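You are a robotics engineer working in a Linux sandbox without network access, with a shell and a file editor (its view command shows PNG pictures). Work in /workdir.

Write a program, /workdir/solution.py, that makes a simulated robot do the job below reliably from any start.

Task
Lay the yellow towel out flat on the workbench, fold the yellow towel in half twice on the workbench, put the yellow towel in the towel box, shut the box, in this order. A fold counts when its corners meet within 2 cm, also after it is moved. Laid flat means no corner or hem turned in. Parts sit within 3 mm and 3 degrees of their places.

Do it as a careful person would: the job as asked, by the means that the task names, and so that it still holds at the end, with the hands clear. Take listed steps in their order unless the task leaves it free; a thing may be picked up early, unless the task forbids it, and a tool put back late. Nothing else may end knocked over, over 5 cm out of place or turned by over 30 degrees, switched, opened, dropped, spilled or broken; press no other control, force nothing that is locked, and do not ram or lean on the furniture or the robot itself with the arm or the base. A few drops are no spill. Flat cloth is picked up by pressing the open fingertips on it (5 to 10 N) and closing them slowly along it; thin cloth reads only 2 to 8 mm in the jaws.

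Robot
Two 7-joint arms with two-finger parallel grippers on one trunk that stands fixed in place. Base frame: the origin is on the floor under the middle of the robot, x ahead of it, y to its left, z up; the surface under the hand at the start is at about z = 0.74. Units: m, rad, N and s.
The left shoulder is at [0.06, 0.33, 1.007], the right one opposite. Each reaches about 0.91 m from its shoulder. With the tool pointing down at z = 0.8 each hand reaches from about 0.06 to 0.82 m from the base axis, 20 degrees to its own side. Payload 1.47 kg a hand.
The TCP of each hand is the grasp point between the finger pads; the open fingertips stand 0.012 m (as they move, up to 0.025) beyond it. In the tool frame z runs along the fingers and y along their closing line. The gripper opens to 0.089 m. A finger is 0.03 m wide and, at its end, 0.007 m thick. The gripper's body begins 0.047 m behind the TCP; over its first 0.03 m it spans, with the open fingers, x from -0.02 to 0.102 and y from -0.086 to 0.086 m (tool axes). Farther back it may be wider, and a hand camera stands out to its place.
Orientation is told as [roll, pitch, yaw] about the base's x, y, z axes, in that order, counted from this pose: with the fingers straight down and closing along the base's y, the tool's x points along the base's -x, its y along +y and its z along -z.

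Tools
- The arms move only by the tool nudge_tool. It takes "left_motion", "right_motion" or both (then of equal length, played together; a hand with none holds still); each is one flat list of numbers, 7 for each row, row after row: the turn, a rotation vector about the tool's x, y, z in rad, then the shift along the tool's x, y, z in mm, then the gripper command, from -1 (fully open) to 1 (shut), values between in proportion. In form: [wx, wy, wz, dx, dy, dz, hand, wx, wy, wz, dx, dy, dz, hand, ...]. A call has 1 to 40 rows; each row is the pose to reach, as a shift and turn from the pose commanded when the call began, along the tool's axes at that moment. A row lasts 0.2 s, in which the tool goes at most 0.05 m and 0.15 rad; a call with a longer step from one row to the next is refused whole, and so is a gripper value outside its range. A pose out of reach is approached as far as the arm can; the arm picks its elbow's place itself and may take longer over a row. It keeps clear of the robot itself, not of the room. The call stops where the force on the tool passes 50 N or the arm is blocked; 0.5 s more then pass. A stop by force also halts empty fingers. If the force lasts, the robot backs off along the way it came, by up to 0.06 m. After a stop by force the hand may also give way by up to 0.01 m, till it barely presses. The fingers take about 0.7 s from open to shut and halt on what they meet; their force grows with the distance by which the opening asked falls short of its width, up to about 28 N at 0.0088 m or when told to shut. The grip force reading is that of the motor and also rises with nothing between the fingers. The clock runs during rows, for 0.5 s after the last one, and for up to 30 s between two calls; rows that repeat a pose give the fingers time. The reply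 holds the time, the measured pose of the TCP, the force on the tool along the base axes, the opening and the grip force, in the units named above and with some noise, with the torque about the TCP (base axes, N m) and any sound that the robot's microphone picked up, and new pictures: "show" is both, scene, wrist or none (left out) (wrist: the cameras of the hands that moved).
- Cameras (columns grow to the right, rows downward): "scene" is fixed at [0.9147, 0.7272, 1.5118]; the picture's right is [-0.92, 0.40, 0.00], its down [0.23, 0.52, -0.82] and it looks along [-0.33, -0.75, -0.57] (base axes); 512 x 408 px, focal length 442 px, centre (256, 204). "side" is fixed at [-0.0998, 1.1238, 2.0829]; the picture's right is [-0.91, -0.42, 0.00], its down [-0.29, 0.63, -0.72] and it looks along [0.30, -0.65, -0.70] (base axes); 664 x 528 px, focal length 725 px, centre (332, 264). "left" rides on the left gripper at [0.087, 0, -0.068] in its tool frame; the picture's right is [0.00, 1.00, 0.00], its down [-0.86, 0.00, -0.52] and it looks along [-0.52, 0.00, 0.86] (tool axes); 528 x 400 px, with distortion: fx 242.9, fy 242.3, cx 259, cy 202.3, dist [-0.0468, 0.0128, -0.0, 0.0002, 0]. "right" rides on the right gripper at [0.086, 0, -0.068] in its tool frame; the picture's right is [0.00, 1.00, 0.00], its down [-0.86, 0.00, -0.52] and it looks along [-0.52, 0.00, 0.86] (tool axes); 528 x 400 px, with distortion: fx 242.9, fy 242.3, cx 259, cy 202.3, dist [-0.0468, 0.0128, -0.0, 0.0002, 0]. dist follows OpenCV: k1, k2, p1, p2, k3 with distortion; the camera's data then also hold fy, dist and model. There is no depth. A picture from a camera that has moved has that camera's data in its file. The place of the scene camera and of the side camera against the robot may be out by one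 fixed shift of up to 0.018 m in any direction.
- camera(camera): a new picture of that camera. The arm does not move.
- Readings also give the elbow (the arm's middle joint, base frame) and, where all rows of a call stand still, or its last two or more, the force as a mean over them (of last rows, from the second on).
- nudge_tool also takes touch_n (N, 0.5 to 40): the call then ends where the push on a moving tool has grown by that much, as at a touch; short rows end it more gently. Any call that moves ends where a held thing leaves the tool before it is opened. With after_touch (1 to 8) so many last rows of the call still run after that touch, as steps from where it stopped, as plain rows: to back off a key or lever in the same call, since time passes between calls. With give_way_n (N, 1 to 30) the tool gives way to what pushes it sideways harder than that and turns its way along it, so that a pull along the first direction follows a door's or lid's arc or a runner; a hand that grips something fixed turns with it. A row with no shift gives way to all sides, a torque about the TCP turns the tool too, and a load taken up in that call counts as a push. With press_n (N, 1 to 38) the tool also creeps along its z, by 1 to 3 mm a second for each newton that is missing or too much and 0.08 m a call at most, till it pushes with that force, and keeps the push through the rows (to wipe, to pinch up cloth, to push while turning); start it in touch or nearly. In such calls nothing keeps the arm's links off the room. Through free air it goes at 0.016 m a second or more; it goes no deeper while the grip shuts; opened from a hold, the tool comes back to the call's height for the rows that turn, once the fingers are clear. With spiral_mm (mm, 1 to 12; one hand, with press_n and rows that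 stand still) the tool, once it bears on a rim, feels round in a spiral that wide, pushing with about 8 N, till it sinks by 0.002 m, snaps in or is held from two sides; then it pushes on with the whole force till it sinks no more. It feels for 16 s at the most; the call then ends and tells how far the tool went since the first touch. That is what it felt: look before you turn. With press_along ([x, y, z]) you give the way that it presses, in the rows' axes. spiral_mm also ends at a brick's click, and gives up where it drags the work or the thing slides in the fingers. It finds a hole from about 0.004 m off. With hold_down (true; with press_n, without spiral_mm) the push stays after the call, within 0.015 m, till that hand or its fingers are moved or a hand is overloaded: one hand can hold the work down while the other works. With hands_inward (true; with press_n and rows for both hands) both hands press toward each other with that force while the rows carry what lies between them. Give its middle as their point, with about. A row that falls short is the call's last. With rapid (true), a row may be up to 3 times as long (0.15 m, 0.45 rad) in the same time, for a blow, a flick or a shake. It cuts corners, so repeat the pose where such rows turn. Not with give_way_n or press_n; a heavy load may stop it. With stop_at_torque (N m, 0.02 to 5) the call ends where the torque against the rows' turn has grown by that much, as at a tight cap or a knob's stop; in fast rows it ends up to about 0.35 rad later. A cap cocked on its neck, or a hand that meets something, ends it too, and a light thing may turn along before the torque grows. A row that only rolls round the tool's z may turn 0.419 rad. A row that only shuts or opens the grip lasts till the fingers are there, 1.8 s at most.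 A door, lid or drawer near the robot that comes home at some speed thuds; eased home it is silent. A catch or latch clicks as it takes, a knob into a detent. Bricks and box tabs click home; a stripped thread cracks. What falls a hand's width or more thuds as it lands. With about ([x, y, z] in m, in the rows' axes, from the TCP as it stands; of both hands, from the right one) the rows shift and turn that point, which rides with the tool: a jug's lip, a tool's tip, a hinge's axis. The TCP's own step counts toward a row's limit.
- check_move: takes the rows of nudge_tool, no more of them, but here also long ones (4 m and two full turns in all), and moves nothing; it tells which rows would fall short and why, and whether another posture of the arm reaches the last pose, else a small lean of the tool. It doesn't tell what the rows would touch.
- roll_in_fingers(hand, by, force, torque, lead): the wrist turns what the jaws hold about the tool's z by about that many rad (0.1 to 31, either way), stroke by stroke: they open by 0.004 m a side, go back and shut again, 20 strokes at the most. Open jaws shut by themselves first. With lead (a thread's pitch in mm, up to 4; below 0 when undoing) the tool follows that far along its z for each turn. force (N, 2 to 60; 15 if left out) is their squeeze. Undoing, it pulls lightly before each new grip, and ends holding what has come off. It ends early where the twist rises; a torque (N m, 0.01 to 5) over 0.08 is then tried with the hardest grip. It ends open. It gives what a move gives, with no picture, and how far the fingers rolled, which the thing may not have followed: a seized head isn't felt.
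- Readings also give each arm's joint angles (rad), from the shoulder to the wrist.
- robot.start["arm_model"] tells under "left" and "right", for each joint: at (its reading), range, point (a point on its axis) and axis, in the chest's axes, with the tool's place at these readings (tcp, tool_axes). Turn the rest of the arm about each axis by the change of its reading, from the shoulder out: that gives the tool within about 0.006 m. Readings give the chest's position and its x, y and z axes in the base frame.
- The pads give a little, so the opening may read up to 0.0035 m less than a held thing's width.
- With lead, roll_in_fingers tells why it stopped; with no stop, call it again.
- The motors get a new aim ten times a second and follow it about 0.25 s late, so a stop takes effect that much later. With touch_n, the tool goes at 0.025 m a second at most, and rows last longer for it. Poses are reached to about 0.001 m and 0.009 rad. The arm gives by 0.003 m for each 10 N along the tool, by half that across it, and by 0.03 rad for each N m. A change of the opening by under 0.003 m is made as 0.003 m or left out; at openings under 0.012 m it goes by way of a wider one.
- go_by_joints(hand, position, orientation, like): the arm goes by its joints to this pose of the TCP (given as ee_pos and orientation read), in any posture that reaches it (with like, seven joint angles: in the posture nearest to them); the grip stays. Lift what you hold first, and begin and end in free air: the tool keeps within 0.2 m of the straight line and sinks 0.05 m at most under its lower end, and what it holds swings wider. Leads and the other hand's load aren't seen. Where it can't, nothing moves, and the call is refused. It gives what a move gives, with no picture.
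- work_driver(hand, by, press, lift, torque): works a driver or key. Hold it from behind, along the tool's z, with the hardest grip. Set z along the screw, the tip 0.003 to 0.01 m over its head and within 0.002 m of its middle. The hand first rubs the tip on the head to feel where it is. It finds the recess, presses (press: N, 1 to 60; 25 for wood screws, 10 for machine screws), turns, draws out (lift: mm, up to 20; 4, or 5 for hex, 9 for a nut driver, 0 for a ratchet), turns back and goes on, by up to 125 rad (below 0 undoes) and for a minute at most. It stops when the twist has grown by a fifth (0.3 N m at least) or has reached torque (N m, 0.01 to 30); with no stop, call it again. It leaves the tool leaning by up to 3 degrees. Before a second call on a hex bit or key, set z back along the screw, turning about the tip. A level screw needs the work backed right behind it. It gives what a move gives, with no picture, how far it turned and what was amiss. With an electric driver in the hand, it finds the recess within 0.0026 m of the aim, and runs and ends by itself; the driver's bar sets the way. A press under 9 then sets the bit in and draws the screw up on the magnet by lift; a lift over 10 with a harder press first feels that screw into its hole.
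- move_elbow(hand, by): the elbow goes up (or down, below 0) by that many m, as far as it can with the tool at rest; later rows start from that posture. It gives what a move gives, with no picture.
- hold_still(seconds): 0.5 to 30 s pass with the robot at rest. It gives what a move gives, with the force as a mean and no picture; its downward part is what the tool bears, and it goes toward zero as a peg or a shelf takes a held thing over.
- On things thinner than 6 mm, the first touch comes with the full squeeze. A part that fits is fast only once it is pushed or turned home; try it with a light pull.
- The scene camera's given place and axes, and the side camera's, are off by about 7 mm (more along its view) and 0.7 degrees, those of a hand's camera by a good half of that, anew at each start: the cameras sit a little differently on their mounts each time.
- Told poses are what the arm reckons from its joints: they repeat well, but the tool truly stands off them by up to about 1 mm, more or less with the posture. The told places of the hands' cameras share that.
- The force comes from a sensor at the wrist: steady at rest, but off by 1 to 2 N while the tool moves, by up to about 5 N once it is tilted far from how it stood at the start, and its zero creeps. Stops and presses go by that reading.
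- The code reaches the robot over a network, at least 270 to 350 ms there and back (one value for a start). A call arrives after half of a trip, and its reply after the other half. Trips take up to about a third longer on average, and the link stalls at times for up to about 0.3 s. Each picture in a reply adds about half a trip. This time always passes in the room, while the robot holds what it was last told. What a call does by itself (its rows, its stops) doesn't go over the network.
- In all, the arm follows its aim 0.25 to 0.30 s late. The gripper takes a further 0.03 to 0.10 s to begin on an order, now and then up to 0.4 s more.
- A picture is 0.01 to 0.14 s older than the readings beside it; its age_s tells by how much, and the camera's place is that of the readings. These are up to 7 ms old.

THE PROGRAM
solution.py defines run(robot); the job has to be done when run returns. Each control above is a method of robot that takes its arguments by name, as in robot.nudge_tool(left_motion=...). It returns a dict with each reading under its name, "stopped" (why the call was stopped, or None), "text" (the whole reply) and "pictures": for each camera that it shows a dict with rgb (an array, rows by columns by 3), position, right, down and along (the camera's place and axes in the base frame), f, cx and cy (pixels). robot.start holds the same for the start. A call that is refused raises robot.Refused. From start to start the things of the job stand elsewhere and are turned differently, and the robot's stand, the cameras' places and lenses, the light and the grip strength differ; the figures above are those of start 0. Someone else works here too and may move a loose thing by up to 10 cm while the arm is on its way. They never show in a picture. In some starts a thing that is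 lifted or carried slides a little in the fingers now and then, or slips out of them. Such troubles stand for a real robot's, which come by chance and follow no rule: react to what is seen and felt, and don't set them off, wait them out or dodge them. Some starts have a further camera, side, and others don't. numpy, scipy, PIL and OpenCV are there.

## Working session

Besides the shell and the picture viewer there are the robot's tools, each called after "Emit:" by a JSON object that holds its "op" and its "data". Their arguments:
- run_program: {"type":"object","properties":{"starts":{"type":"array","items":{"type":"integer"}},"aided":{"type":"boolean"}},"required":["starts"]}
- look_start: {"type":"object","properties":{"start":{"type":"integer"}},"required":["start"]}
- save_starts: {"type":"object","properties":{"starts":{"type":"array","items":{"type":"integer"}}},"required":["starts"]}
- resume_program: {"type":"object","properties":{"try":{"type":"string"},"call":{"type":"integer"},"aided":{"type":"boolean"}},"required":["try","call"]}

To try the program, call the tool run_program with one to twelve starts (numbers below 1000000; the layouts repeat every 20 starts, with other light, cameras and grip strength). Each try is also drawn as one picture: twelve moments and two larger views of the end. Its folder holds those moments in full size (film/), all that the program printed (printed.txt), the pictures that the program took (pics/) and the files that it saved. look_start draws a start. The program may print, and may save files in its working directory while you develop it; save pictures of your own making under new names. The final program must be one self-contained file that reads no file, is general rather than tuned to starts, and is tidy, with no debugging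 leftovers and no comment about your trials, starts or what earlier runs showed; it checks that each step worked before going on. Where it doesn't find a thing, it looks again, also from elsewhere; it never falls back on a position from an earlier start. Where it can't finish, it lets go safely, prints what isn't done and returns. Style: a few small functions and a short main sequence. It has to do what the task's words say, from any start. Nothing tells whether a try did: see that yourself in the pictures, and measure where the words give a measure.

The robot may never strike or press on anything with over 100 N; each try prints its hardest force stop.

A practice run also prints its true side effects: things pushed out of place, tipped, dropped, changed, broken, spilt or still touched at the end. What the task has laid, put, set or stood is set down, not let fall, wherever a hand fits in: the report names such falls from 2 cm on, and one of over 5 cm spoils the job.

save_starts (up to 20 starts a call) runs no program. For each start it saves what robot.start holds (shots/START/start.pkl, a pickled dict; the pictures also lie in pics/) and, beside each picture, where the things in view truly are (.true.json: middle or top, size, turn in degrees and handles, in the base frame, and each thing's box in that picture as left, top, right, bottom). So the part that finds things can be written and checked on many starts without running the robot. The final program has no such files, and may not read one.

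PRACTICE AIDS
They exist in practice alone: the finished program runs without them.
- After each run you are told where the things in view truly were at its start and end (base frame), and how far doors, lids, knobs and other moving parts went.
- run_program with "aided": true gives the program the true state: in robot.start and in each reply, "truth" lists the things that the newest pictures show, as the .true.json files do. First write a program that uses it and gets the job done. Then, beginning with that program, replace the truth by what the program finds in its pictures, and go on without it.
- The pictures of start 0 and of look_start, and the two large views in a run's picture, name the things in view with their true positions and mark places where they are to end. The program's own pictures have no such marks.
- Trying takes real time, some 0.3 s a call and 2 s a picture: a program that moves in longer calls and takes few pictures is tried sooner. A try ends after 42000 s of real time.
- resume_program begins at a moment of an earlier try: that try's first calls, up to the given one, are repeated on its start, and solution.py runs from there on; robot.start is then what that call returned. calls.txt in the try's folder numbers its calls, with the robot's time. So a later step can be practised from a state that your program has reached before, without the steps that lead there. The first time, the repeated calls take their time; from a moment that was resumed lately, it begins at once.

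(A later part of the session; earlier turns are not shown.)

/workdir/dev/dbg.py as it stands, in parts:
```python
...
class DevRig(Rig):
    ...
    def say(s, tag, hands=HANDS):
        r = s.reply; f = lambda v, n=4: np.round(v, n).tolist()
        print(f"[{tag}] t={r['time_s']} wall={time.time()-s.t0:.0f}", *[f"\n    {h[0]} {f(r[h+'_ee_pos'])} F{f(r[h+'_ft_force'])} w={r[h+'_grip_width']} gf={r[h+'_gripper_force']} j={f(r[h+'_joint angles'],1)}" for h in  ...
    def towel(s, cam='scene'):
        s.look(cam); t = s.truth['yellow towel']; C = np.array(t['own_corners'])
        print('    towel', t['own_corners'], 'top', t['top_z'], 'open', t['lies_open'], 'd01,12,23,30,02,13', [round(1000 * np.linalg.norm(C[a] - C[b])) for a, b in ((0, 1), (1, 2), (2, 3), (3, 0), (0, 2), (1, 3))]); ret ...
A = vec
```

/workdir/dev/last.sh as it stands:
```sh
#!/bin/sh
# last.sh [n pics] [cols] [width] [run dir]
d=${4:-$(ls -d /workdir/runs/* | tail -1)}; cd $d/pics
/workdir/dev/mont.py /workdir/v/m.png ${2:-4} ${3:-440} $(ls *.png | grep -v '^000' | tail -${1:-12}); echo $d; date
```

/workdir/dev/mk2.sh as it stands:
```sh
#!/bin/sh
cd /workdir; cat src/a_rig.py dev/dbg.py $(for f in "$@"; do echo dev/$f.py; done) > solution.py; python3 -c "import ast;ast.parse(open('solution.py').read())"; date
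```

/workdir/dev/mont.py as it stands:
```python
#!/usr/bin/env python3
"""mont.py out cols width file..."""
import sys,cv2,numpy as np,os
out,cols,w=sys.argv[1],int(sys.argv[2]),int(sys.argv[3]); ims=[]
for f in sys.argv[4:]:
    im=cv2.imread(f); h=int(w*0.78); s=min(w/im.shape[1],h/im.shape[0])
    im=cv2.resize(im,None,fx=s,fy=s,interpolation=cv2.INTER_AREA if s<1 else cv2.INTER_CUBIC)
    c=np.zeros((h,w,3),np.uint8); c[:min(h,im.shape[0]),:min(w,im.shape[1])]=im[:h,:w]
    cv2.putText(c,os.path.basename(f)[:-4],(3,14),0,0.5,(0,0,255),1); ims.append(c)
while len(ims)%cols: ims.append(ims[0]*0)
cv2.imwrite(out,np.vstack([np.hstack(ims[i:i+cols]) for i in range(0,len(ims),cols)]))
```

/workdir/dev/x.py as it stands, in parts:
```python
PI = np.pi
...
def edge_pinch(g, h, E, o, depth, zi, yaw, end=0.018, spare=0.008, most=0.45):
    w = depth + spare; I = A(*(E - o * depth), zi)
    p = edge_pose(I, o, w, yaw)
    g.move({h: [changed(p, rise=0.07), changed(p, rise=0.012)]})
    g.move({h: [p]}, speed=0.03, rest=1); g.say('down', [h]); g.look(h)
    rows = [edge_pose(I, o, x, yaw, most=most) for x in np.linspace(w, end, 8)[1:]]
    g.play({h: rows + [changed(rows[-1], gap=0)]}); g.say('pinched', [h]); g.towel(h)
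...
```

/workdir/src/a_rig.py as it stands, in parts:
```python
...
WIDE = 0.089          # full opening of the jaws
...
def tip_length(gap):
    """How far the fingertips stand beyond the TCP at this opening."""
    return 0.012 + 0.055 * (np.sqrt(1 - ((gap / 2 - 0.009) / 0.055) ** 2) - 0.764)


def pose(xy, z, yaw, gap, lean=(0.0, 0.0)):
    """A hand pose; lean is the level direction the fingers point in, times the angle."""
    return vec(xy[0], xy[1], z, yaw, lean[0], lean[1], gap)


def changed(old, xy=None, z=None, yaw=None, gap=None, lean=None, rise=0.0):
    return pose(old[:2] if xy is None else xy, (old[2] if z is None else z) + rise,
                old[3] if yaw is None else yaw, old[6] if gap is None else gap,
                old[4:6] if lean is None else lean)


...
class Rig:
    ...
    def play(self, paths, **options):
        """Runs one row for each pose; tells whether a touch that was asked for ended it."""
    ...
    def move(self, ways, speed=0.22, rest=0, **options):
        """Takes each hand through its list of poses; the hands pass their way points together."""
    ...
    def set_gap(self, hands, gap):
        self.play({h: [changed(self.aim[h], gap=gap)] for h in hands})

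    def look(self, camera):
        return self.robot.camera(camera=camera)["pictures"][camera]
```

View /workdir/v/m.png

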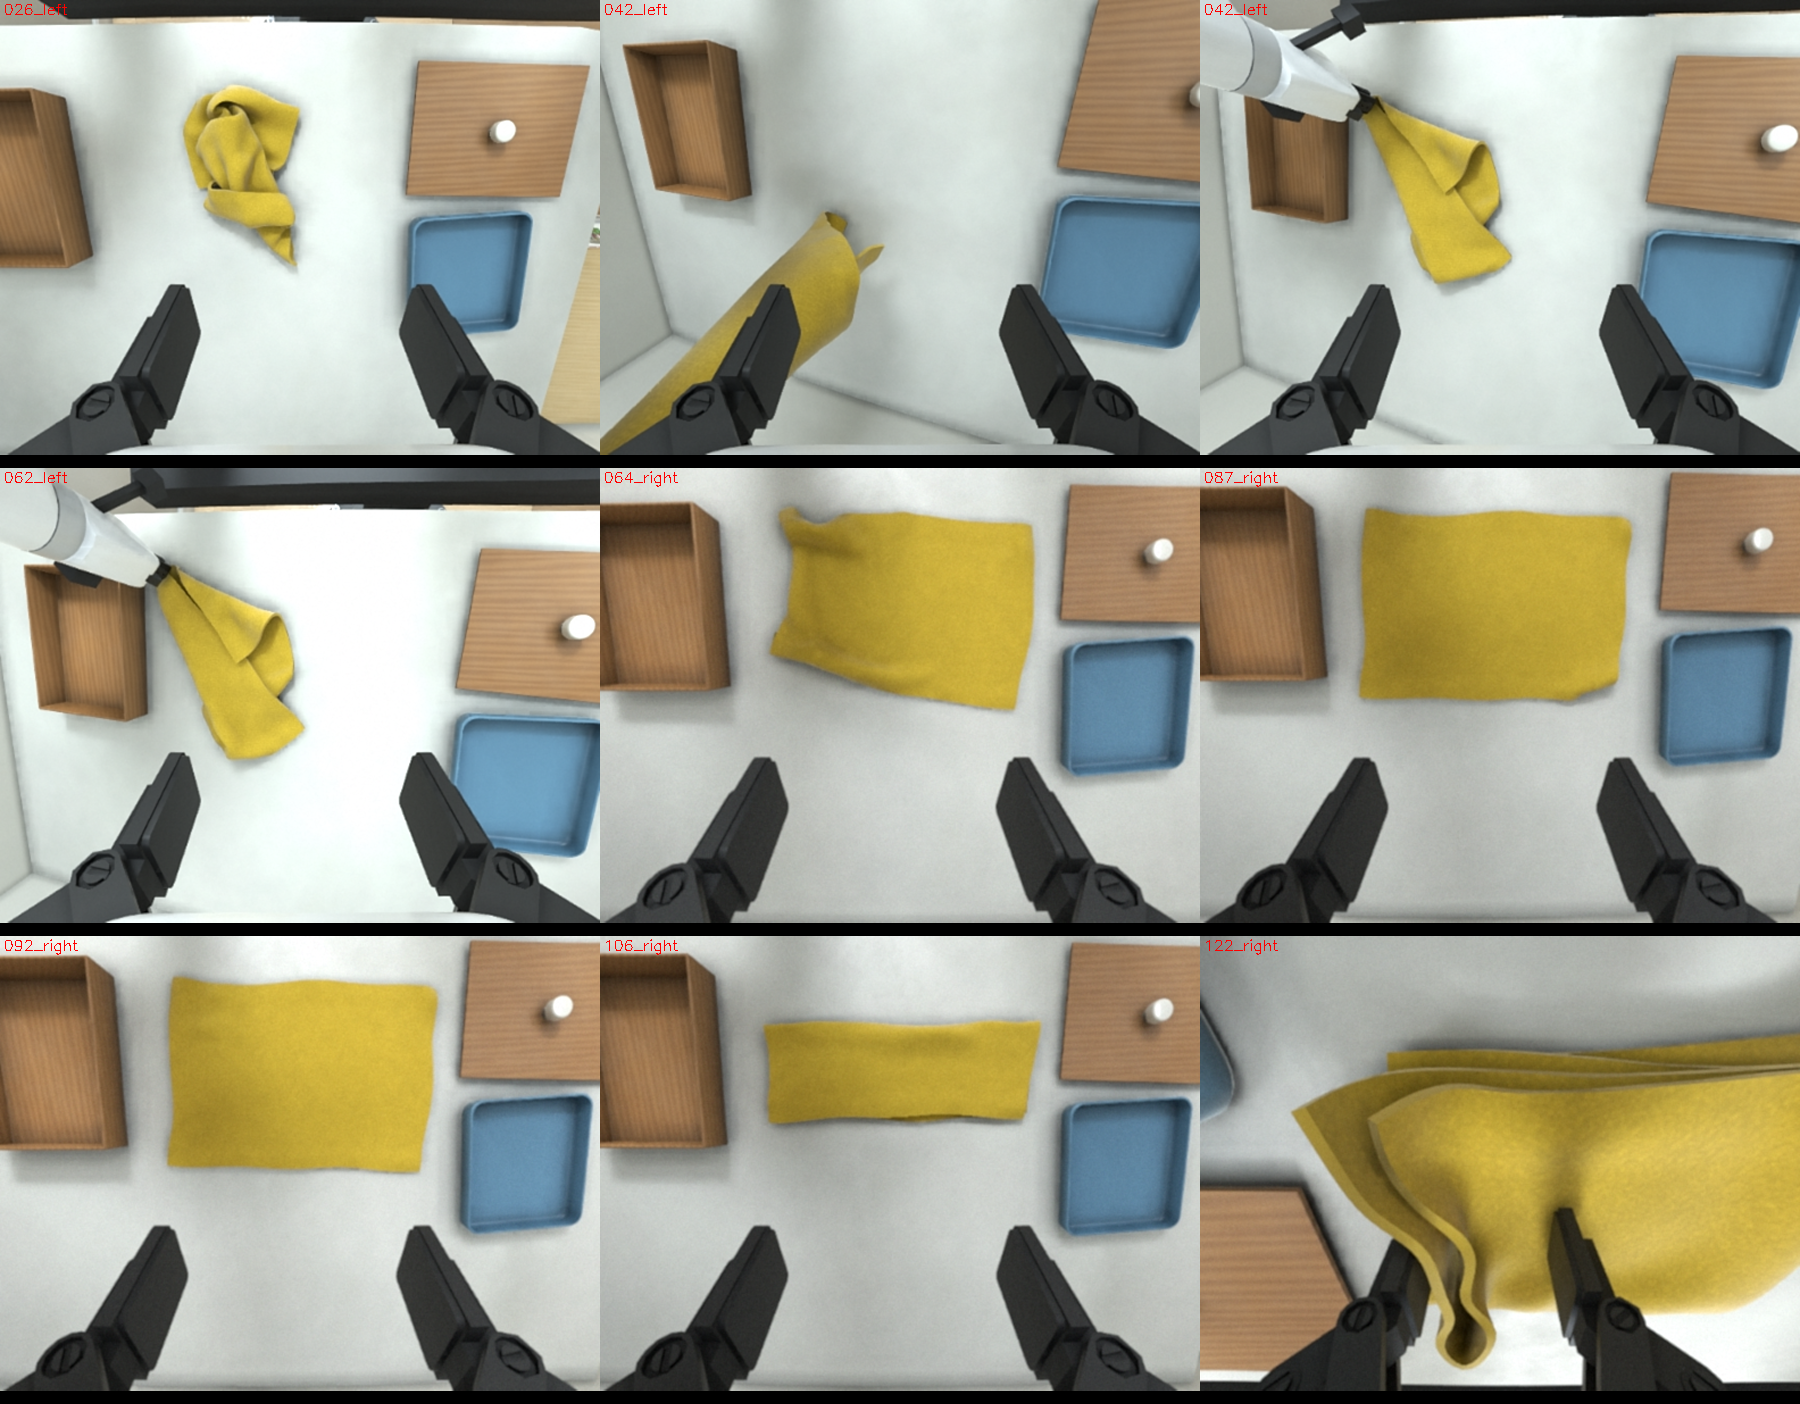

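```bash
cd /workdir && cat > dev/e8.py <<'EOF'
def run(robot):
    g = DevRig(robot); g.say('start')
    g.move({'right': [changed(g.aim['right'], rise=0.08)], 'left': [pose((0.33, 0.45), 1.08, 1.2, WIDE)]}, speed=0.24)
    g.move({'right': [pose((0.33, -0.16), 1.10, -PI, WIDE, (0.45, 0))]}, rest=1, speed=0.24); g.say('overview', ['right'])
    t = g.towel('right'); g.look('scene'); C = np.array(t['own_corners'])
    b = np.array(g.truth['towel box'].get('centre', g.truth['towel box'].get('top')))[:2]
    for d, z, yaw in (((0.0, 0.09), 1.08, -PI / 2), ((0.07, -0.06), 1.0, -PI), ((-0.04, -0.03), 1.08, -1.5 * PI)):
        g.move({'right': [pose(b + d, z, yaw, WIDE)]}, rest=1, speed=0.24); g.say('cal', ['right']); g.look('right')
    E = A(0.428, -0.168)
    print('quad', t.get('corners'), t)
    g.move({'right': [pose(E + A(0.03, 0), 0.92, -PI, WIDE)]}, rest=1, speed=0.24); g.look('right')
    l = np.array(g.truth['towel box lid']['centre'])[:2]
    g.move({'left': [pose(l, 0.95, 1.2, WIDE)]}, rest=1, speed=0.24); g.look('left')
    g.move({'left': [pose(l + A(0.0, 0.22), 0.80, 0.3, WIDE, (0, -0.9))]}, rest=1, speed=0.24); g.look('left')
    g.move({'left': [pose((0.33, 0.45), 1.08, 1.2, WIDE)]}, speed=0.24)
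EOF
dev/mk2.sh x e8
```

```text
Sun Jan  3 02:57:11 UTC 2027
```

Emit:
{"op": "resume_program", "data": {"try": "010_start9", "call": 93, "aided": true}}

```text
start 9: the program ran to its end; ended at 200 s after 17 calls; force stops 0; side effects: none; picture: runs/011_start9/film.png
truly, at the start (base frame, m): yellow towel middle [0.571, 0.186, 0.762], its own corners [[0.602, 0.134, 0.76], [0.67, 0.261, 0.796], [0.468, 0.267, 0.776], [0.481, 0.088, 0.747]], 33% lying open; workbench top [0.597, -0.195, 0.74], turned -90.0 degrees; towel box top [0.417, -0.535, 0.745], turned -90.0 degrees; towel box lid middle [0.344, 0.198, 0.757], turned 0.0 degrees; drip tray middle [0.571, 0.183, 0.754], turned -86.0 degrees; towel box middle [0.417, -0.535, 0.767], turned -90.0 degrees
truly, at the end (base frame, m): yellow towel middle [0.43, -0.065, 0.753], its own corners [[0.489, 0.051, 0.758], [0.489, 0.026, 0.766], [0.487, 0.026, 0.745], [0.496, 0.021, 0.746]], 28% lying open; workbench top [0.597, -0.195, 0.74], turned -90.0 degrees; towel box top [0.417, -0.535, 0.745], turned -90.0 degrees; towel box lid middle [0.344, 0.198, 0.757], turned 0.0 degrees; towel box middle [0.417, -0.535, 0.767], turned -90.0 degrees; drip tray middle [0.571, 0.183, 0.754], turned -86.0 degrees
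[start] t=166.5 wall=0 
    l [0.4202, 0.1202, 0.9997] F[-0.2, -0.3, -0.3] w=0.0872 gf=0.1 j=[1.1, -0.2, -0.5, 2.2, -0.1, 1.2, -1.7] 
    r [0.4257, 0.0321, 0.7841] F[0.3, -0.5, 0.1] w=0.0504 gf=0.3 j=[-1.8, -0.5, 2.6, 2.0, 0.4, 0.7, 0.5]
[overview] t=172.2 wall=10 
    r [0.3306, -0.1611, 1.0992] F[0.3, -0.2, 0.3] w=0.0888 gf=0.1 j=[-1.8, 0.9, 2.8, 2.4, -0.7, 1.4, 1.1]
    towel [[0.489, 0.051, 0.758], [0.489, 0.026, 0.766], [0.487, 0.026, 0.745], [0.496, 0.021, 0.746]] top 0.775 open 0.28 d01,12,23,30,02,13 [26, 21, 10, 33, 28, 22]
[cal] t=176.8 wall=15 
    r [0.4177, -0.446, 1.0793] F[-0.1, 0.0, 0.1] w=0.0888 gf=0.1 j=[-1.6, 1.3, 2.3, 2.0, -1.0, 2.1, -0.9]
[cal] t=180.8 wall=20 
    r [0.4875, -0.5965, 0.999] F[0.3, -0.1, 0.0] w=0.0888 gf=0.1 j=[-1.7, 1.2, 1.9, 1.7, -1.1, 1.8, 0.2]
[cal] t=185.0 wall=24 
    r [0.3777, -0.5658, 1.0793] F[0.2, -0.1, 0.0] w=0.0888 gf=0.0 j=[-2.2, 0.9, 2.1, 1.9, -0.7, 1.8, 1.6]
quad [[0.355, 0.029, 0.753], [0.365, -0.162, 0.748], [0.502, -0.163, 0.763], [0.489, 0.051, 0.758]] {'name': 'yellow towel', 'centre': [0.43, -0.065, 0.753], 'corners': [[0.355, 0.029, 0.753], [0.365, -0.162, 0.748], [0.502, -0.163, 0.763], [0.489, 0.051, 0.758]], 'top_z': 0.775, 'own_corners': [[0.489, 0.051, 0.758], [0.489, 0.026, 0.766], [0.487, 0.026, 0.745], [0.496, 0.021, 0.746]], 'lies_open': 0.28}
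```

```bash
cd /workdir && dev/last.sh 9 3 600; tail -22 runs/011_start9/calls.txt
```

```text
/workdir/runs/011_start9
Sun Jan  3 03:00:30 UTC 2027
89 162.1 s camera
90 162.6 s camera
91 164.2 s nudge_tool
92 164.5 s camera
93 166.5 s nudge_tool
94 169.8 s nudge_tool
95 172.2 s nudge_tool
96 172.5 s camera
97 173.0 s camera
98 176.8 s nudge_tool
99 177.1 s camera
100 180.8 s nudge_tool
101 181.2 s camera
102 185.0 s nudge_tool
103 185.3 s camera
104 189.1 s nudge_tool
105 189.4 s camera
106 192.5 s nudge_tool
107 192.9 s camera
108 196.1 s nudge_tool
109 196.4 s camera
110 199.5 s nudge_tool
```

View /workdir/v/m.png

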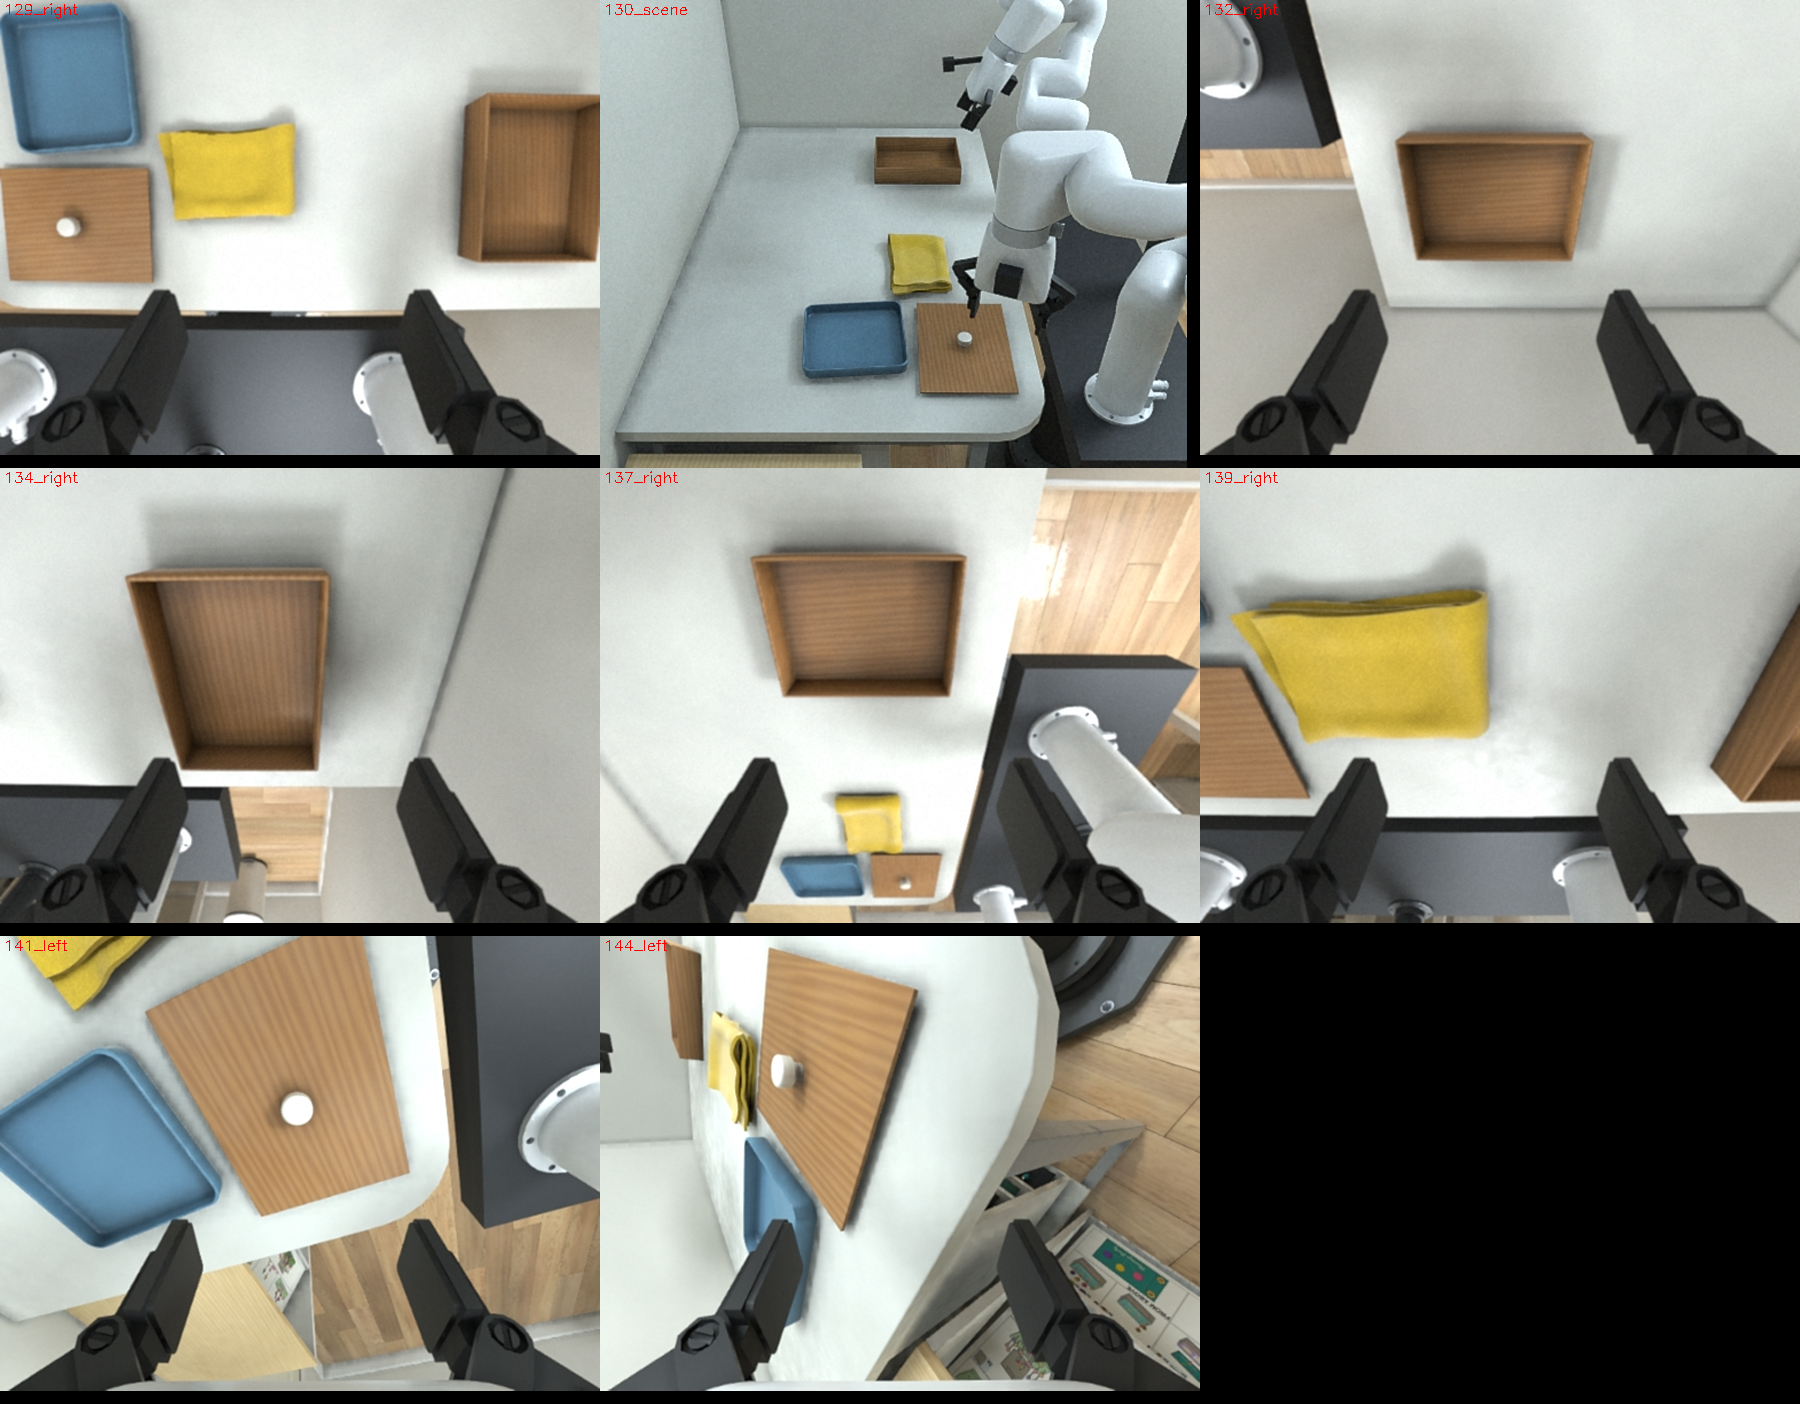

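```bash
cd /workdir && cat > dev/e9.py <<'EOF'
def run(robot):
    g = DevRig(robot); g.say('start'); g.look('scene')
    b = np.array(g.truth['towel box'].get('centre', g.truth['towel box'].get('top')))[:2]
    edge_pinch(g, 'right', A(0.433, -0.163), A(0, -1), 0.042, 0.755, -PI, end=0.024, spare=0.012, most=0.5)
    a = changed(g.aim['right'], lean=(0, 0))
    g.move({'right': [changed(a, xy=a[:2] + A(0, 0.02), rise=0.04), changed(a, xy=a[:2] + A(0, 0.12), z=0.94), changed(a, xy=a[:2] + A(0, 0.12), z=1.02)]}, speed=0.15, rest=1); g.say('hang', ['right']); g.towel(); g.look('right')
    at = lambda x, z, gap=0: pose(b + A(x, 0), z, -PI / 2, gap)
    g.move({'right': [at(-0.085, 1.02)]}, speed=0.2, rest=2); g.towel()
    g.move({'right': [at(-0.09, 0.945)]}, speed=0.1); g.towel(); g.look('right')
    g.move({'right': [at(-0.06, 0.925), at(0.0, 0.865)]}, speed=0.1); g.towel(); g.look('right')
    g.move({'right': [at(0.065, 0.795)]}, speed=0.1); g.say('in', ['right']); g.towel(); g.look('right')
    g.set_gap(['right'], 0.04); g.towel('right')
    g.move({'right': [at(0.065, 0.86, 0.04), at(0.0, 1.0, WIDE)]}, rest=1); g.towel('right')
    l = np.array(g.truth['towel box lid']['centre'])[:2]
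    g.move({'right': [pose(l, 0.95, -PI, 0.06)]}, speed=0.24, rest=1); g.look('right')
    g.move({'right': [pose(l, 0.79, -PI, 0.06)]}, speed=0.24)
    g.move({'right': [pose(l, 0.76, -PI, 0.06)]}, touch_n=3, speed=0.025); g.say('plate', ['right']); g.look('right')
    p = changed(g.aim['right'], rise=0.003 + tip_length(0.028) - tip_length(0.06))
    g.play({'right': [p, p, changed(p, gap=0)]}); g.say('knob', ['right']); g.look('right')
    g.move({'right': [changed(g.aim['right'], rise=0.075)]}, speed=0.1, rest=2); g.say('lifted', ['right']); g.look('right'); print(g.truth['towel box lid'])
    z = g.aim['right'][2]
    g.move({'right': [pose(b + A(0, 0.3), z, -PI / 2, 0), pose(b, z, -PI / 2, 0)]}, speed=0.2, rest=1); g.look('right'); g.look('scene'); print(g.truth['towel box lid'])
    g.move({'right': [pose(b, z - 0.04, -PI / 2, 0)]}, touch_n=4, speed=0.025); g.say('seated', ['right']); g.look('right'); print(g.truth['towel box lid'])
    g.set_gap(['right'], 0.06)
    g.move({'right': [pose(b, 1.05, -PI / 2, WIDE)]}, rest=1); g.look('right'); print(g.truth['towel box lid'], g.truth['towel box'])
EOF
dev/mk2.sh x e9
```

```text
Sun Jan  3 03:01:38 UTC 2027
```

Emit:
{"op": "resume_program", "data": {"try": "011_start9", "call": 110, "aided": true}}

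```text
start 9: the program ran to its end; ended at 258 s after 41 calls; force stops 0; side effects: none; picture: runs/012_start9/film.png
truly, at the start (base frame, m): yellow towel middle [0.571, 0.186, 0.762], its own corners [[0.602, 0.134, 0.76], [0.67, 0.261, 0.796], [0.468, 0.267, 0.776], [0.481, 0.088, 0.747]], 33% lying open; workbench top [0.597, -0.195, 0.74], turned -90.0 degrees; towel box top [0.417, -0.535, 0.745], turned -90.0 degrees; towel box lid middle [0.344, 0.198, 0.757], turned 0.0 degrees; drip tray middle [0.571, 0.183, 0.754], turned -86.0 degrees; towel box middle [0.417, -0.535, 0.767], turned -90.0 degrees
truly, at the end (base frame, m): yellow towel middle [0.424, -0.544, 0.762], its own corners [[0.301, -0.495, 0.748], [0.323, -0.482, 0.755], [0.367, -0.498, 0.748], [0.356, -0.504, 0.748]], 26% lying open; workbench top [0.597, -0.195, 0.74], turned -90.0 degrees; towel box top [0.417, -0.535, 0.745], turned -90.0 degrees; towel box lid middle [0.417, -0.532, 0.809], turned 89.0 degrees; towel box middle [0.417, -0.535, 0.767], turned -90.0 degrees
 0.0, 0.846], [0.47, -0.047, 0.815], [0.47, -0.031, 0.828]] top 1.026 open 0.09 d01,12,23,30,02,13 [33, 58, 21, 29, 42, 38]
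    towel [[0.319, -0.489, 0.813], [0.309, -0.479, 0.846], [0.364, -0.501, 0.813], [0.344, -0.5, 0.825]] top 1.025 open 0.1 d01,12,23,30,02,13 [36, 68, 23, 30, 47, 46]
    towel [[0.3, -0.49, 0.748], [0.3, -0.483, 0.774], [0.362, -0.5, 0.748], [0.345, -0.502, 0.749]] top 0.95 open 0.11 d01,12,23,30,02,13 [27, 69, 17, 47, 63, 55]
    towel [[0.3, -0.489, 0.748], [0.318, -0.478, 0.755], [0.367, -0.499, 0.748], [0.351, -0.502, 0.748]] top 0.87 open 0.19 d01,12,23,30,02,13 [22, 54, 16, 53, 68, 41]
[in] t=224.1 wall=150 
    r [0.4831, -0.535, 0.7948] F[-0.4, 0.1, 1.0] w=0.0108 gf=22.3 j=[-1.7, 1.7, 1.7, 2.1, -1.6, 1.8, -1.2]
    towel [[0.306, -0.494, 0.748], [0.327, -0.48, 0.76], [0.371, -0.498, 0.748], [0.357, -0.504, 0.748]] top 0.8 open 0.25 d01,12,23,30,02,13 [28, 49, 15, 52, 65, 40]
    towel [[0.301, -0.495, 0.748], [0.323, -0.482, 0.755], [0.367, -0.498, 0.748], [0.356, -0.504, 0.748]] top 0.791 open 0.26 d01,12,23,30,02,13 [26, 47, 13, 56, 66, 40]
    towel [[0.301, -0.495, 0.748], [0.323, -0.482, 0.755], [0.367, -0.498, 0.748], [0.356, -0.504, 0.748]] top 0.789 open 0.26 d01,12,23,30,02,13 [26, 47, 13, 56, 66, 40]
[plate] t=239.0 wall=190 
    r [0.3427, 0.1974, 0.7721] F[-0.6, -0.7, 2.0] w=0.0604 gf=0.1 j=[0.4, 0.9, 0.9, 1.6, -0.9, 1.0, 1.6]
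[knob] t=241.5 wall=193 
    r [0.3423, 0.1975, 0.7786] F[-0.2, -0.1, 0.0] w=0.0296 gf=24.6 j=[0.4, 0.9, 0.9, 1.6, -0.8, 1.0, 1.6]
[lifted] t=244.2 wall=198 
    r [0.3429, 0.197, 0.8535] F[0.0, 0.1, -1.7] w=0.0296 gf=25.3 j=[0.3, 0.8, 1.0, 1.6, -0.8, 1.2, 1.5]
{'name': 'towel box lid', 'centre': [0.344, 0.197, 0.832], 'size': [0.19, 0.25, 0.034], 'yaw': 0.0, 'tilt': 0, 'foot_top_z': [0.815, 0.849]}
{'name': 'towel box lid', 'centre': [0.417, -0.532, 0.829], 'size': [0.19, 0.25, 0.034], 'yaw': 89.0, 'tilt': 0, 'foot_top_z': [0.812, 0.847]}
[seated] t=253.2 wall=212 
    r [0.4174, -0.5346, 0.8302] F[-0.2, -0.1, -1.7] w=0.0296 gf=24.8 j=[-2.0, 1.2, 1.7, 2.3, -1.2, 1.4, -1.2]
{'name': 'towel box lid', 'centre': [0.417, -0.531, 0.809], 'size': [0.19, 0.25, 0.034], 'yaw': 89.0, 'tilt': 2, 'foot_top_z': [0.788, 0.83]}
{'name': 'towel box lid', 'centre': [0.417, -0.532, 0.809], 'size': [0.19, 0.25, 0.034], 'yaw': 89.0, 'tilt': 2, 'foot_top_z': [0.788, 0.829]} {'name': 'towel box', 'centre': [0.417, -0.535, 0.767], 'size': [0.19, 0.25, 0.055], 'yaw': -90.0, 'tilt': 0, 'foot_top_z': [0.74, 0.795]}
```

```bash
cd /workdir && cat runs/012_start9/printed.txt | cut -c1-260 | head -24; dev/last.sh 20 5 400
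```

```text
[start] t=199.5 wall=0 
    l [0.3308, 0.4503, 1.0803] F[-0.3, -0.1, -0.3] w=0.0872 gf=0.1 j=[0.5, -0.8, -0.6, 2.2, -0.4, 1.6, -1.9] 
    r [0.458, -0.1687, 0.9194] F[0.1, 0.1, 0.2] w=0.0888 gf=0.0 j=[-1.1, 0.8, 1.8, 2.2, -0.9, 1.3, 1.0]
[down] t=203.3 wall=11 
    r [0.4325, -0.153, 0.7707] F[0.8, 0.1, 1.2] w=0.0544 gf=0.3 j=[-1.1, 1.0, 1.4, 2.4, -1.2, 0.8, 1.1]
[pinched] t=206.8 wall=39 
    r [0.4335, -0.1427, 0.7744] F[1.2, -0.6, 5.7] w=0.0124 gf=20.2 j=[-1.2, 1.2, 1.3, 2.5, -1.2, 0.7, 1.0]
    towel [[0.487, 0.048, 0.758], [0.487, 0.023, 0.765], [0.485, 0.024, 0.745], [0.495, 0.018, 0.746]] top 0.779 open 0.25 d01,12,23,30,02,13 [26, 20, 12, 33, 27, 21]
[hang] t=210.9 wall=67 
    r [0.433, -0.0236, 1.0206] F[-0.1, 0.0, -0.4] w=0.0112 gf=23.2 j=[-0.6, 0.7, 1.7, 1.8, -0.7, 1.5, 1.2]
    towel [[0.474, -0.005, 0.815], [0.483, 0.0, 0.846], [0.47, -0.047, 0.815], [0.47, -0.031, 0.828]] top 1.026 open 0.09 d01,12,23,30,02,13 [33, 58, 21, 29, 42, 38]
    towel [[0.319, -0.489, 0.813], [0.309, -0.479, 0.846], [0.364, -0.501, 0.813], [0.344, -0.5, 0.825]] top 1.025 open 0.1 d01,12,23,30,02,13 [36, 68, 23, 30, 47, 46]
    towel [[0.3, -0.49, 0.748], [0.3, -0.483, 0.774], [0.362, -0.5, 0.748], [0.345, -0.502, 0.749]] top 0.95 open 0.11 d01,12,23,30,02,13 [27, 69, 17, 47, 63, 55]
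    towel [[0.3, -0.489, 0.748], [0.318, -0.478, 0.755], [0.367, -0.499, 0.748], [0.351, -0.502, 0.748]] top 0.87 open 0.19 d01,12,23,30,02,13 [22, 54, 16, 53, 68, 41]
[in] t=224.1 wall=150 
    r [0.4831, -0.535, 0.7948] F[-0.4, 0.1, 1.0] w=0.0108 gf=22.3 j=[-1.7, 1.7, 1.7, 2.1, -1.6, 1.8, -1.2]
    towel [[0.306, -0.494, 0.748], [0.327, -0.48, 0.76], [0.371, -0.498, 0.748], [0.357, -0.504, 0.748]] top 0.8 open 0.25 d01,12,23,30,02,13 [28, 49, 15, 52, 65, 40]
    towel [[0.301, -0.495, 0.748], [0.323, -0.482, 0.755], [0.367, -0.498, 0.748], [0.356, -0.504, 0.748]] top 0.791 open 0.26 d01,12,23,30,02,13 [26, 47, 13, 56, 66, 40]
    towel [[0.301, -0.495, 0.748], [0.323, -0.482, 0.755], [0.367, -0.498, 0.748], [0.356, -0.504, 0.748]] top 0.789 open 0.26 d01,12,23,30,02,13 [26, 47, 13, 56, 66, 40]
[plate] t=239.0 wall=190 
    r [0.3427, 0.1974, 0.7721] F[-0.6, -0.7, 2.0] w=0.0604 gf=0.1 j=[0.4, 0.9, 0.9, 1.6, -0.9, 1.0, 1.6]
[knob] t=241.5 wall=193 
    r [0.3423, 0.1975, 0.7786] F[-0.2, -0.1, 0.0] w=0.0296 gf=24.6 j=[0.4, 0.9, 0.9, 1.6, -0.8, 1.0, 1.6]
[lifted] t=244.2 wall=198 
/workdir/runs/012_start9
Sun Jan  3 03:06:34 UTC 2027
```

View /workdir/v/m.png

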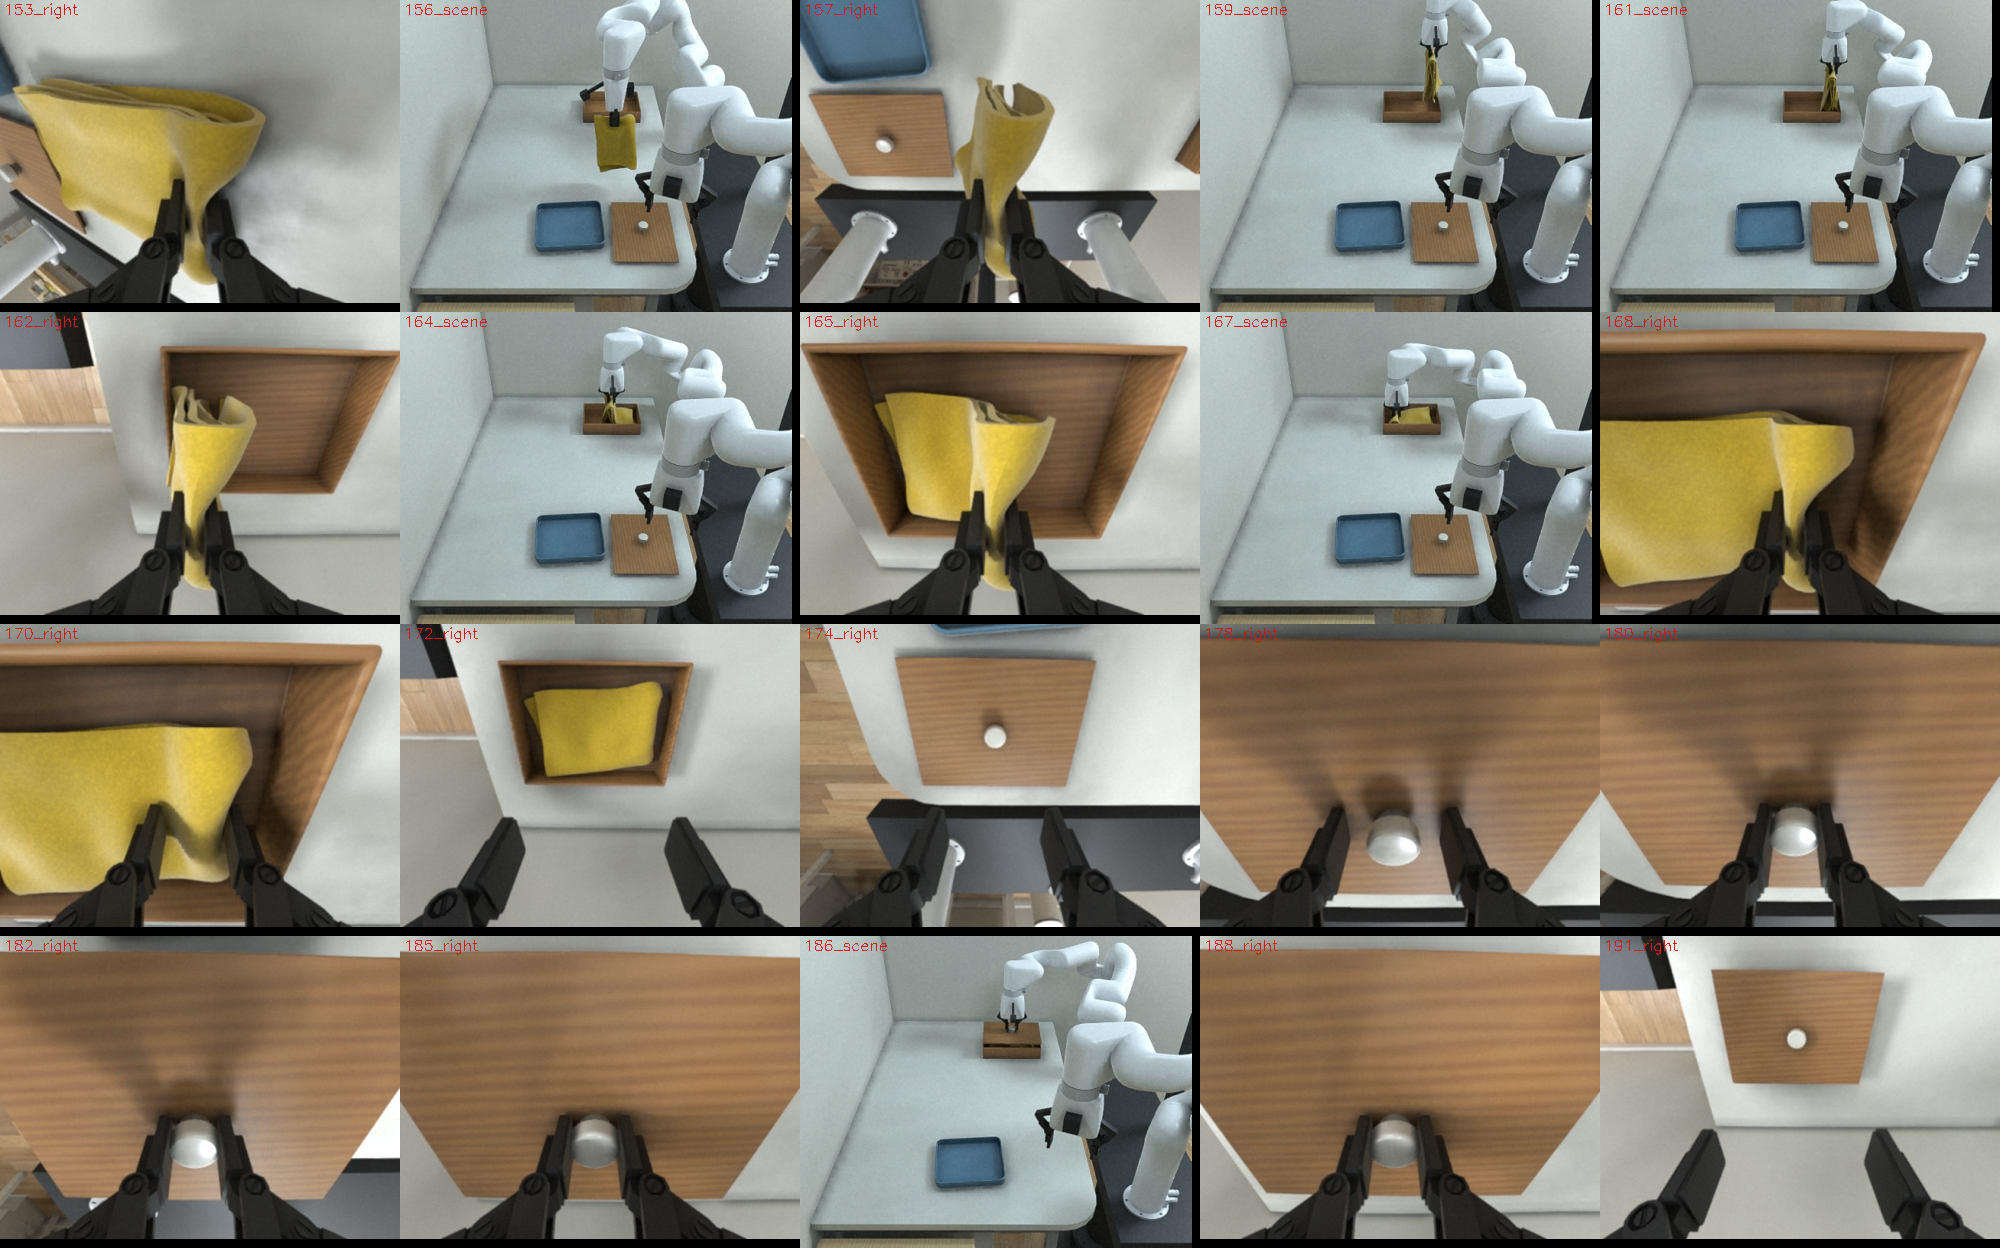

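```bash
cd /workdir && cat > dev/dists.py <<'EOF'
import re,sys,glob,ast,numpy as np
for f in sorted(glob.glob('runs/00[6-9]*/printed.txt')):
    tag=''
    for l in open(f):
        if l.startswith('['): tag=l.split()[0]+l.split()[1]
        if l.strip().startswith('towel {'):
            t=ast.literal_eval(l.strip()[6:]); C=np.array(t['own_corners'])
            print(f[5:8],tag,t['lies_open'],[round(1000*np.linalg.norm(C[a]-C[b])) for a,b in((0,1),(2,3),(1,2),(3,0),(0,2),(1,3))],C.tolist())
EOF
python3 dev/dists.py; cat dev/e5.py; dev/mont.py v/m.png 4 500 runs/008_start9/pics/{090_right,096_left,100_left,101_right,103_scene,105_scene,108_right,112_right,114_right,118_right,121_right,124_right}.png; dev/mont.py v/m2.png 4 500 runs/007_start9/pics/{093_left,094_right,097_left,098_right,102_left,103_right,105_left,106_right,109_right}.png
```

```text
006 [up]t=66.6 0.2 [238, 230, 303, 364, 374, 410] [[0.419, -0.315, 0.807], [0.522, -0.32, 1.021], [0.52, -0.017, 1.01], [0.574, 0.014, 0.789]]
006 [taut]t=70.2 0.16 [238, 227, 319, 357, 375, 423] [[0.429, -0.298, 0.803], [0.522, -0.318, 1.021], [0.519, 0.001, 1.011], [0.559, 0.034, 0.79]]
006 [laid]t=74.0 0.77 [130, 250, 315, 393, 370, 421] [[0.456, -0.361, 0.743], [0.332, -0.329, 0.767], [0.329, -0.014, 0.76], [0.577, 0.013, 0.743]]
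006 [laid]t=74.0 0.88 [178, 274, 362, 394, 414, 461] [[0.457, -0.362, 0.743], [0.28, -0.339, 0.743], [0.303, 0.022, 0.743], [0.577, 0.013, 0.743]]
007  0.88 [178, 274, 362, 394, 414, 461] [[0.457, -0.362, 0.743], [0.28, -0.339, 0.743], [0.303, 0.022, 0.743], [0.577, 0.013, 0.743]]
007 [taut]t=103.5 0.17 [220, 255, 342, 400, 464, 412] [[0.527, -0.391, 0.813], [0.509, -0.319, 1.02], [0.52, 0.023, 1.022], [0.525, 0.006, 0.768]]
007 [laid]t=107.0 0.98 [278, 225, 380, 387, 485, 429] [[0.573, -0.391, 0.743], [0.297, -0.361, 0.743], [0.313, 0.019, 0.743], [0.537, -0.006, 0.743]]
007 [pinched]t=132.2 0.99 [260, 209, 350, 382, 458, 409] [[0.568, -0.387, 0.743], [0.311, -0.348, 0.742], [0.327, 0.002, 0.743], [0.536, -0.006, 0.743]]
007 [over]t=137.9 0.5 [43, 65, 337, 397, 364, 376] [[0.581, -0.388, 0.743], [0.545, -0.366, 0.751], [0.513, -0.031, 0.753], [0.563, 0.009, 0.743]]
007 [over]t=137.9 0.51 [32, 54, 349, 390, 357, 385] [[0.578, -0.387, 0.743], [0.558, -0.382, 0.767], [0.533, -0.034, 0.776], [0.557, 0.002, 0.743]]
007 [over]t=137.9 0.51 [32, 29, 360, 392, 365, 387] [[0.578, -0.387, 0.743], [0.558, -0.382, 0.767], [0.565, -0.022, 0.752], [0.557, 0.004, 0.743]]
008 [laid]t=108.8 0.93 [256, 271, 371, 400, 480, 453] [[0.537, -0.395, 0.743], [0.287, -0.342, 0.743], [0.311, 0.028, 0.743], [0.581, 0.003, 0.743]]
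008 [hang]t=135.1 0.14 [30, 19, 385, 397, 406, 376] [[0.505, -0.386, 0.8], [0.493, -0.365, 0.783], [0.508, 0.02, 0.783], [0.523, 0.01, 0.778]]
008 [laid]t=138.4 0.48 [47, 39, 391, 399, 412, 383] [[0.482, -0.388, 0.743], [0.439, -0.368, 0.743], [0.455, 0.023, 0.746], [0.492, 0.011, 0.743]]
008 [laid]t=138.4 0.51 [50, 38, 384, 386, 402, 373] [[0.503, -0.381, 0.743], [0.456, -0.365, 0.743], [0.467, 0.019, 0.746], [0.502, 0.005, 0.743]]
008 [hang2]t=157.6 0.09 [35, 69, 57, 22, 87, 19] [[0.498, -0.081, 0.768], [0.463, -0.079, 0.769], [0.419, -0.054, 0.743], [0.479, -0.07, 0.772]]
008 [laid2]t=161.8 0.31 [42, 72, 66, 33, 103, 24] [[0.502, -0.132, 0.744], [0.461, -0.124, 0.743], [0.414, -0.078, 0.746], [0.479, -0.108, 0.743]]
008 [laid2]t=161.8 0.32 [42, 72, 65, 33, 103, 25] [[0.502, -0.128, 0.744], [0.461, -0.12, 0.743], [0.414, -0.075, 0.746], [0.48, -0.104, 0.743]]
009 [laid]t=110.5 1.0 [276, 269, 381, 401, 483, 471] [[0.572, -0.379, 0.743], [0.297, -0.352, 0.743], [0.314, 0.029, 0.743], [0.583, 0.022, 0.743]]
009 [hang]t=132.8 0.11 [23, 19, 385, 400, 403, 383] [[0.579, -0.377, 0.782], [0.565, -0.359, 0.779], [0.569, 0.026, 0.782], [0.587, 0.023, 0.778]]
009 [laid]t=136.4 0.52 [15, 12, 393, 400, 405, 388] [[0.49, -0.377, 0.747], [0.482, -0.365, 0.743], [0.482, 0.028, 0.747], [0.493, 0.023, 0.747]]
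009 [laid]t=136.4 0.52 [15, 13, 384, 389, 396, 378] [[0.507, -0.369, 0.747], [0.497, -0.358, 0.743], [0.487, 0.026, 0.747], [0.498, 0.02, 0.747]]
H = np.pi / 2
def run(robot):
    g = Rig(robot)
    def both(way, yl, yr, yaw, **kw): g.move(left=[(A(x, yl, z), turned(yaw)) for x, z in way], right=[(A(x, yr, z), turned(-yaw)) for x, z in way], **kw)
    yl, yr = g.pos('left')[1] - 0.008, g.pos('right')[1] + 0.002
    both([(0.60, 1.055)], yl, yr, 0.78, speed=0.1)
    both([(0.5, 0.98), (0.37, 0.80), (0.325, 0.775)], yl, yr, 0.78, speed=0.22); g.say('laid')
    g.squeeze(['left', 'right'], gap(0.05), n=1, rest=0)
    Q = quad(overview(g))
    ml, mr = (Q[0] + Q[3]) / 2, (Q[1] + Q[2]) / 2; d = unit(ml - mr)
    g.move(left=[(A(*ml, 0.9), turned(H))], right=[(A(*mr, 0.9), turned(-H))], speed=0.24)
    pinch(g, {'left': (ml - 0.022 * d, turned(H)), 'right': (mr + 0.022 * d, turned(-H))}, w=0.04)
    yl, yr = g.pos('left')[1], g.pos('right')[1]
    both([(ml[0], 0.82), (0.53, 0.93)], yl, yr, H, speed=0.15, rest=2); g.say('hang'); g.towel()
    both([(0.48, 0.89), (0.40, 0.795), (0.37, 0.775)], yl, yr, H, speed=0.15); g.say('laid'); g.towel()
    g.squeeze(['left', 'right'], gap(0.06), n=1, rest=0)
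    t = overview(g); C = np.array(t['own_corners'])[:, :2]
    e = [C[C[:, 1] > C[:, 1].mean()].mean(0), C[C[:, 1] < C[:, 1].mean()].mean(0)]
    m = (e[0] + e[1]) / 2 - A(0.068, 0)
    pinch(g, {'right': (m, turned(yaw_for(e[0] - e[1])))}, w=0.05, h=0.02, deeper=0.002)
    g.move(right=[(A(*m, 0.85),), (A(m[0], m[1] + 0.1, 0.98),)], speed=0.15, rest=2); g.say('hang2'); g.towel(); g.look('right')
    g.move(right=[(A(m[0], m[1] + 0.04, 0.93),), (A(m[0], m[1] - 0.07, 0.81),), (A(m[0], m[1] - 0.11, 0.785),)], speed=0.15); g.say('laid2'); g.towel(); g.look('right')
    g.squeeze(['right'], gap(0.07), n=1, rest=0)
    overview(g); g.look('scene')
```

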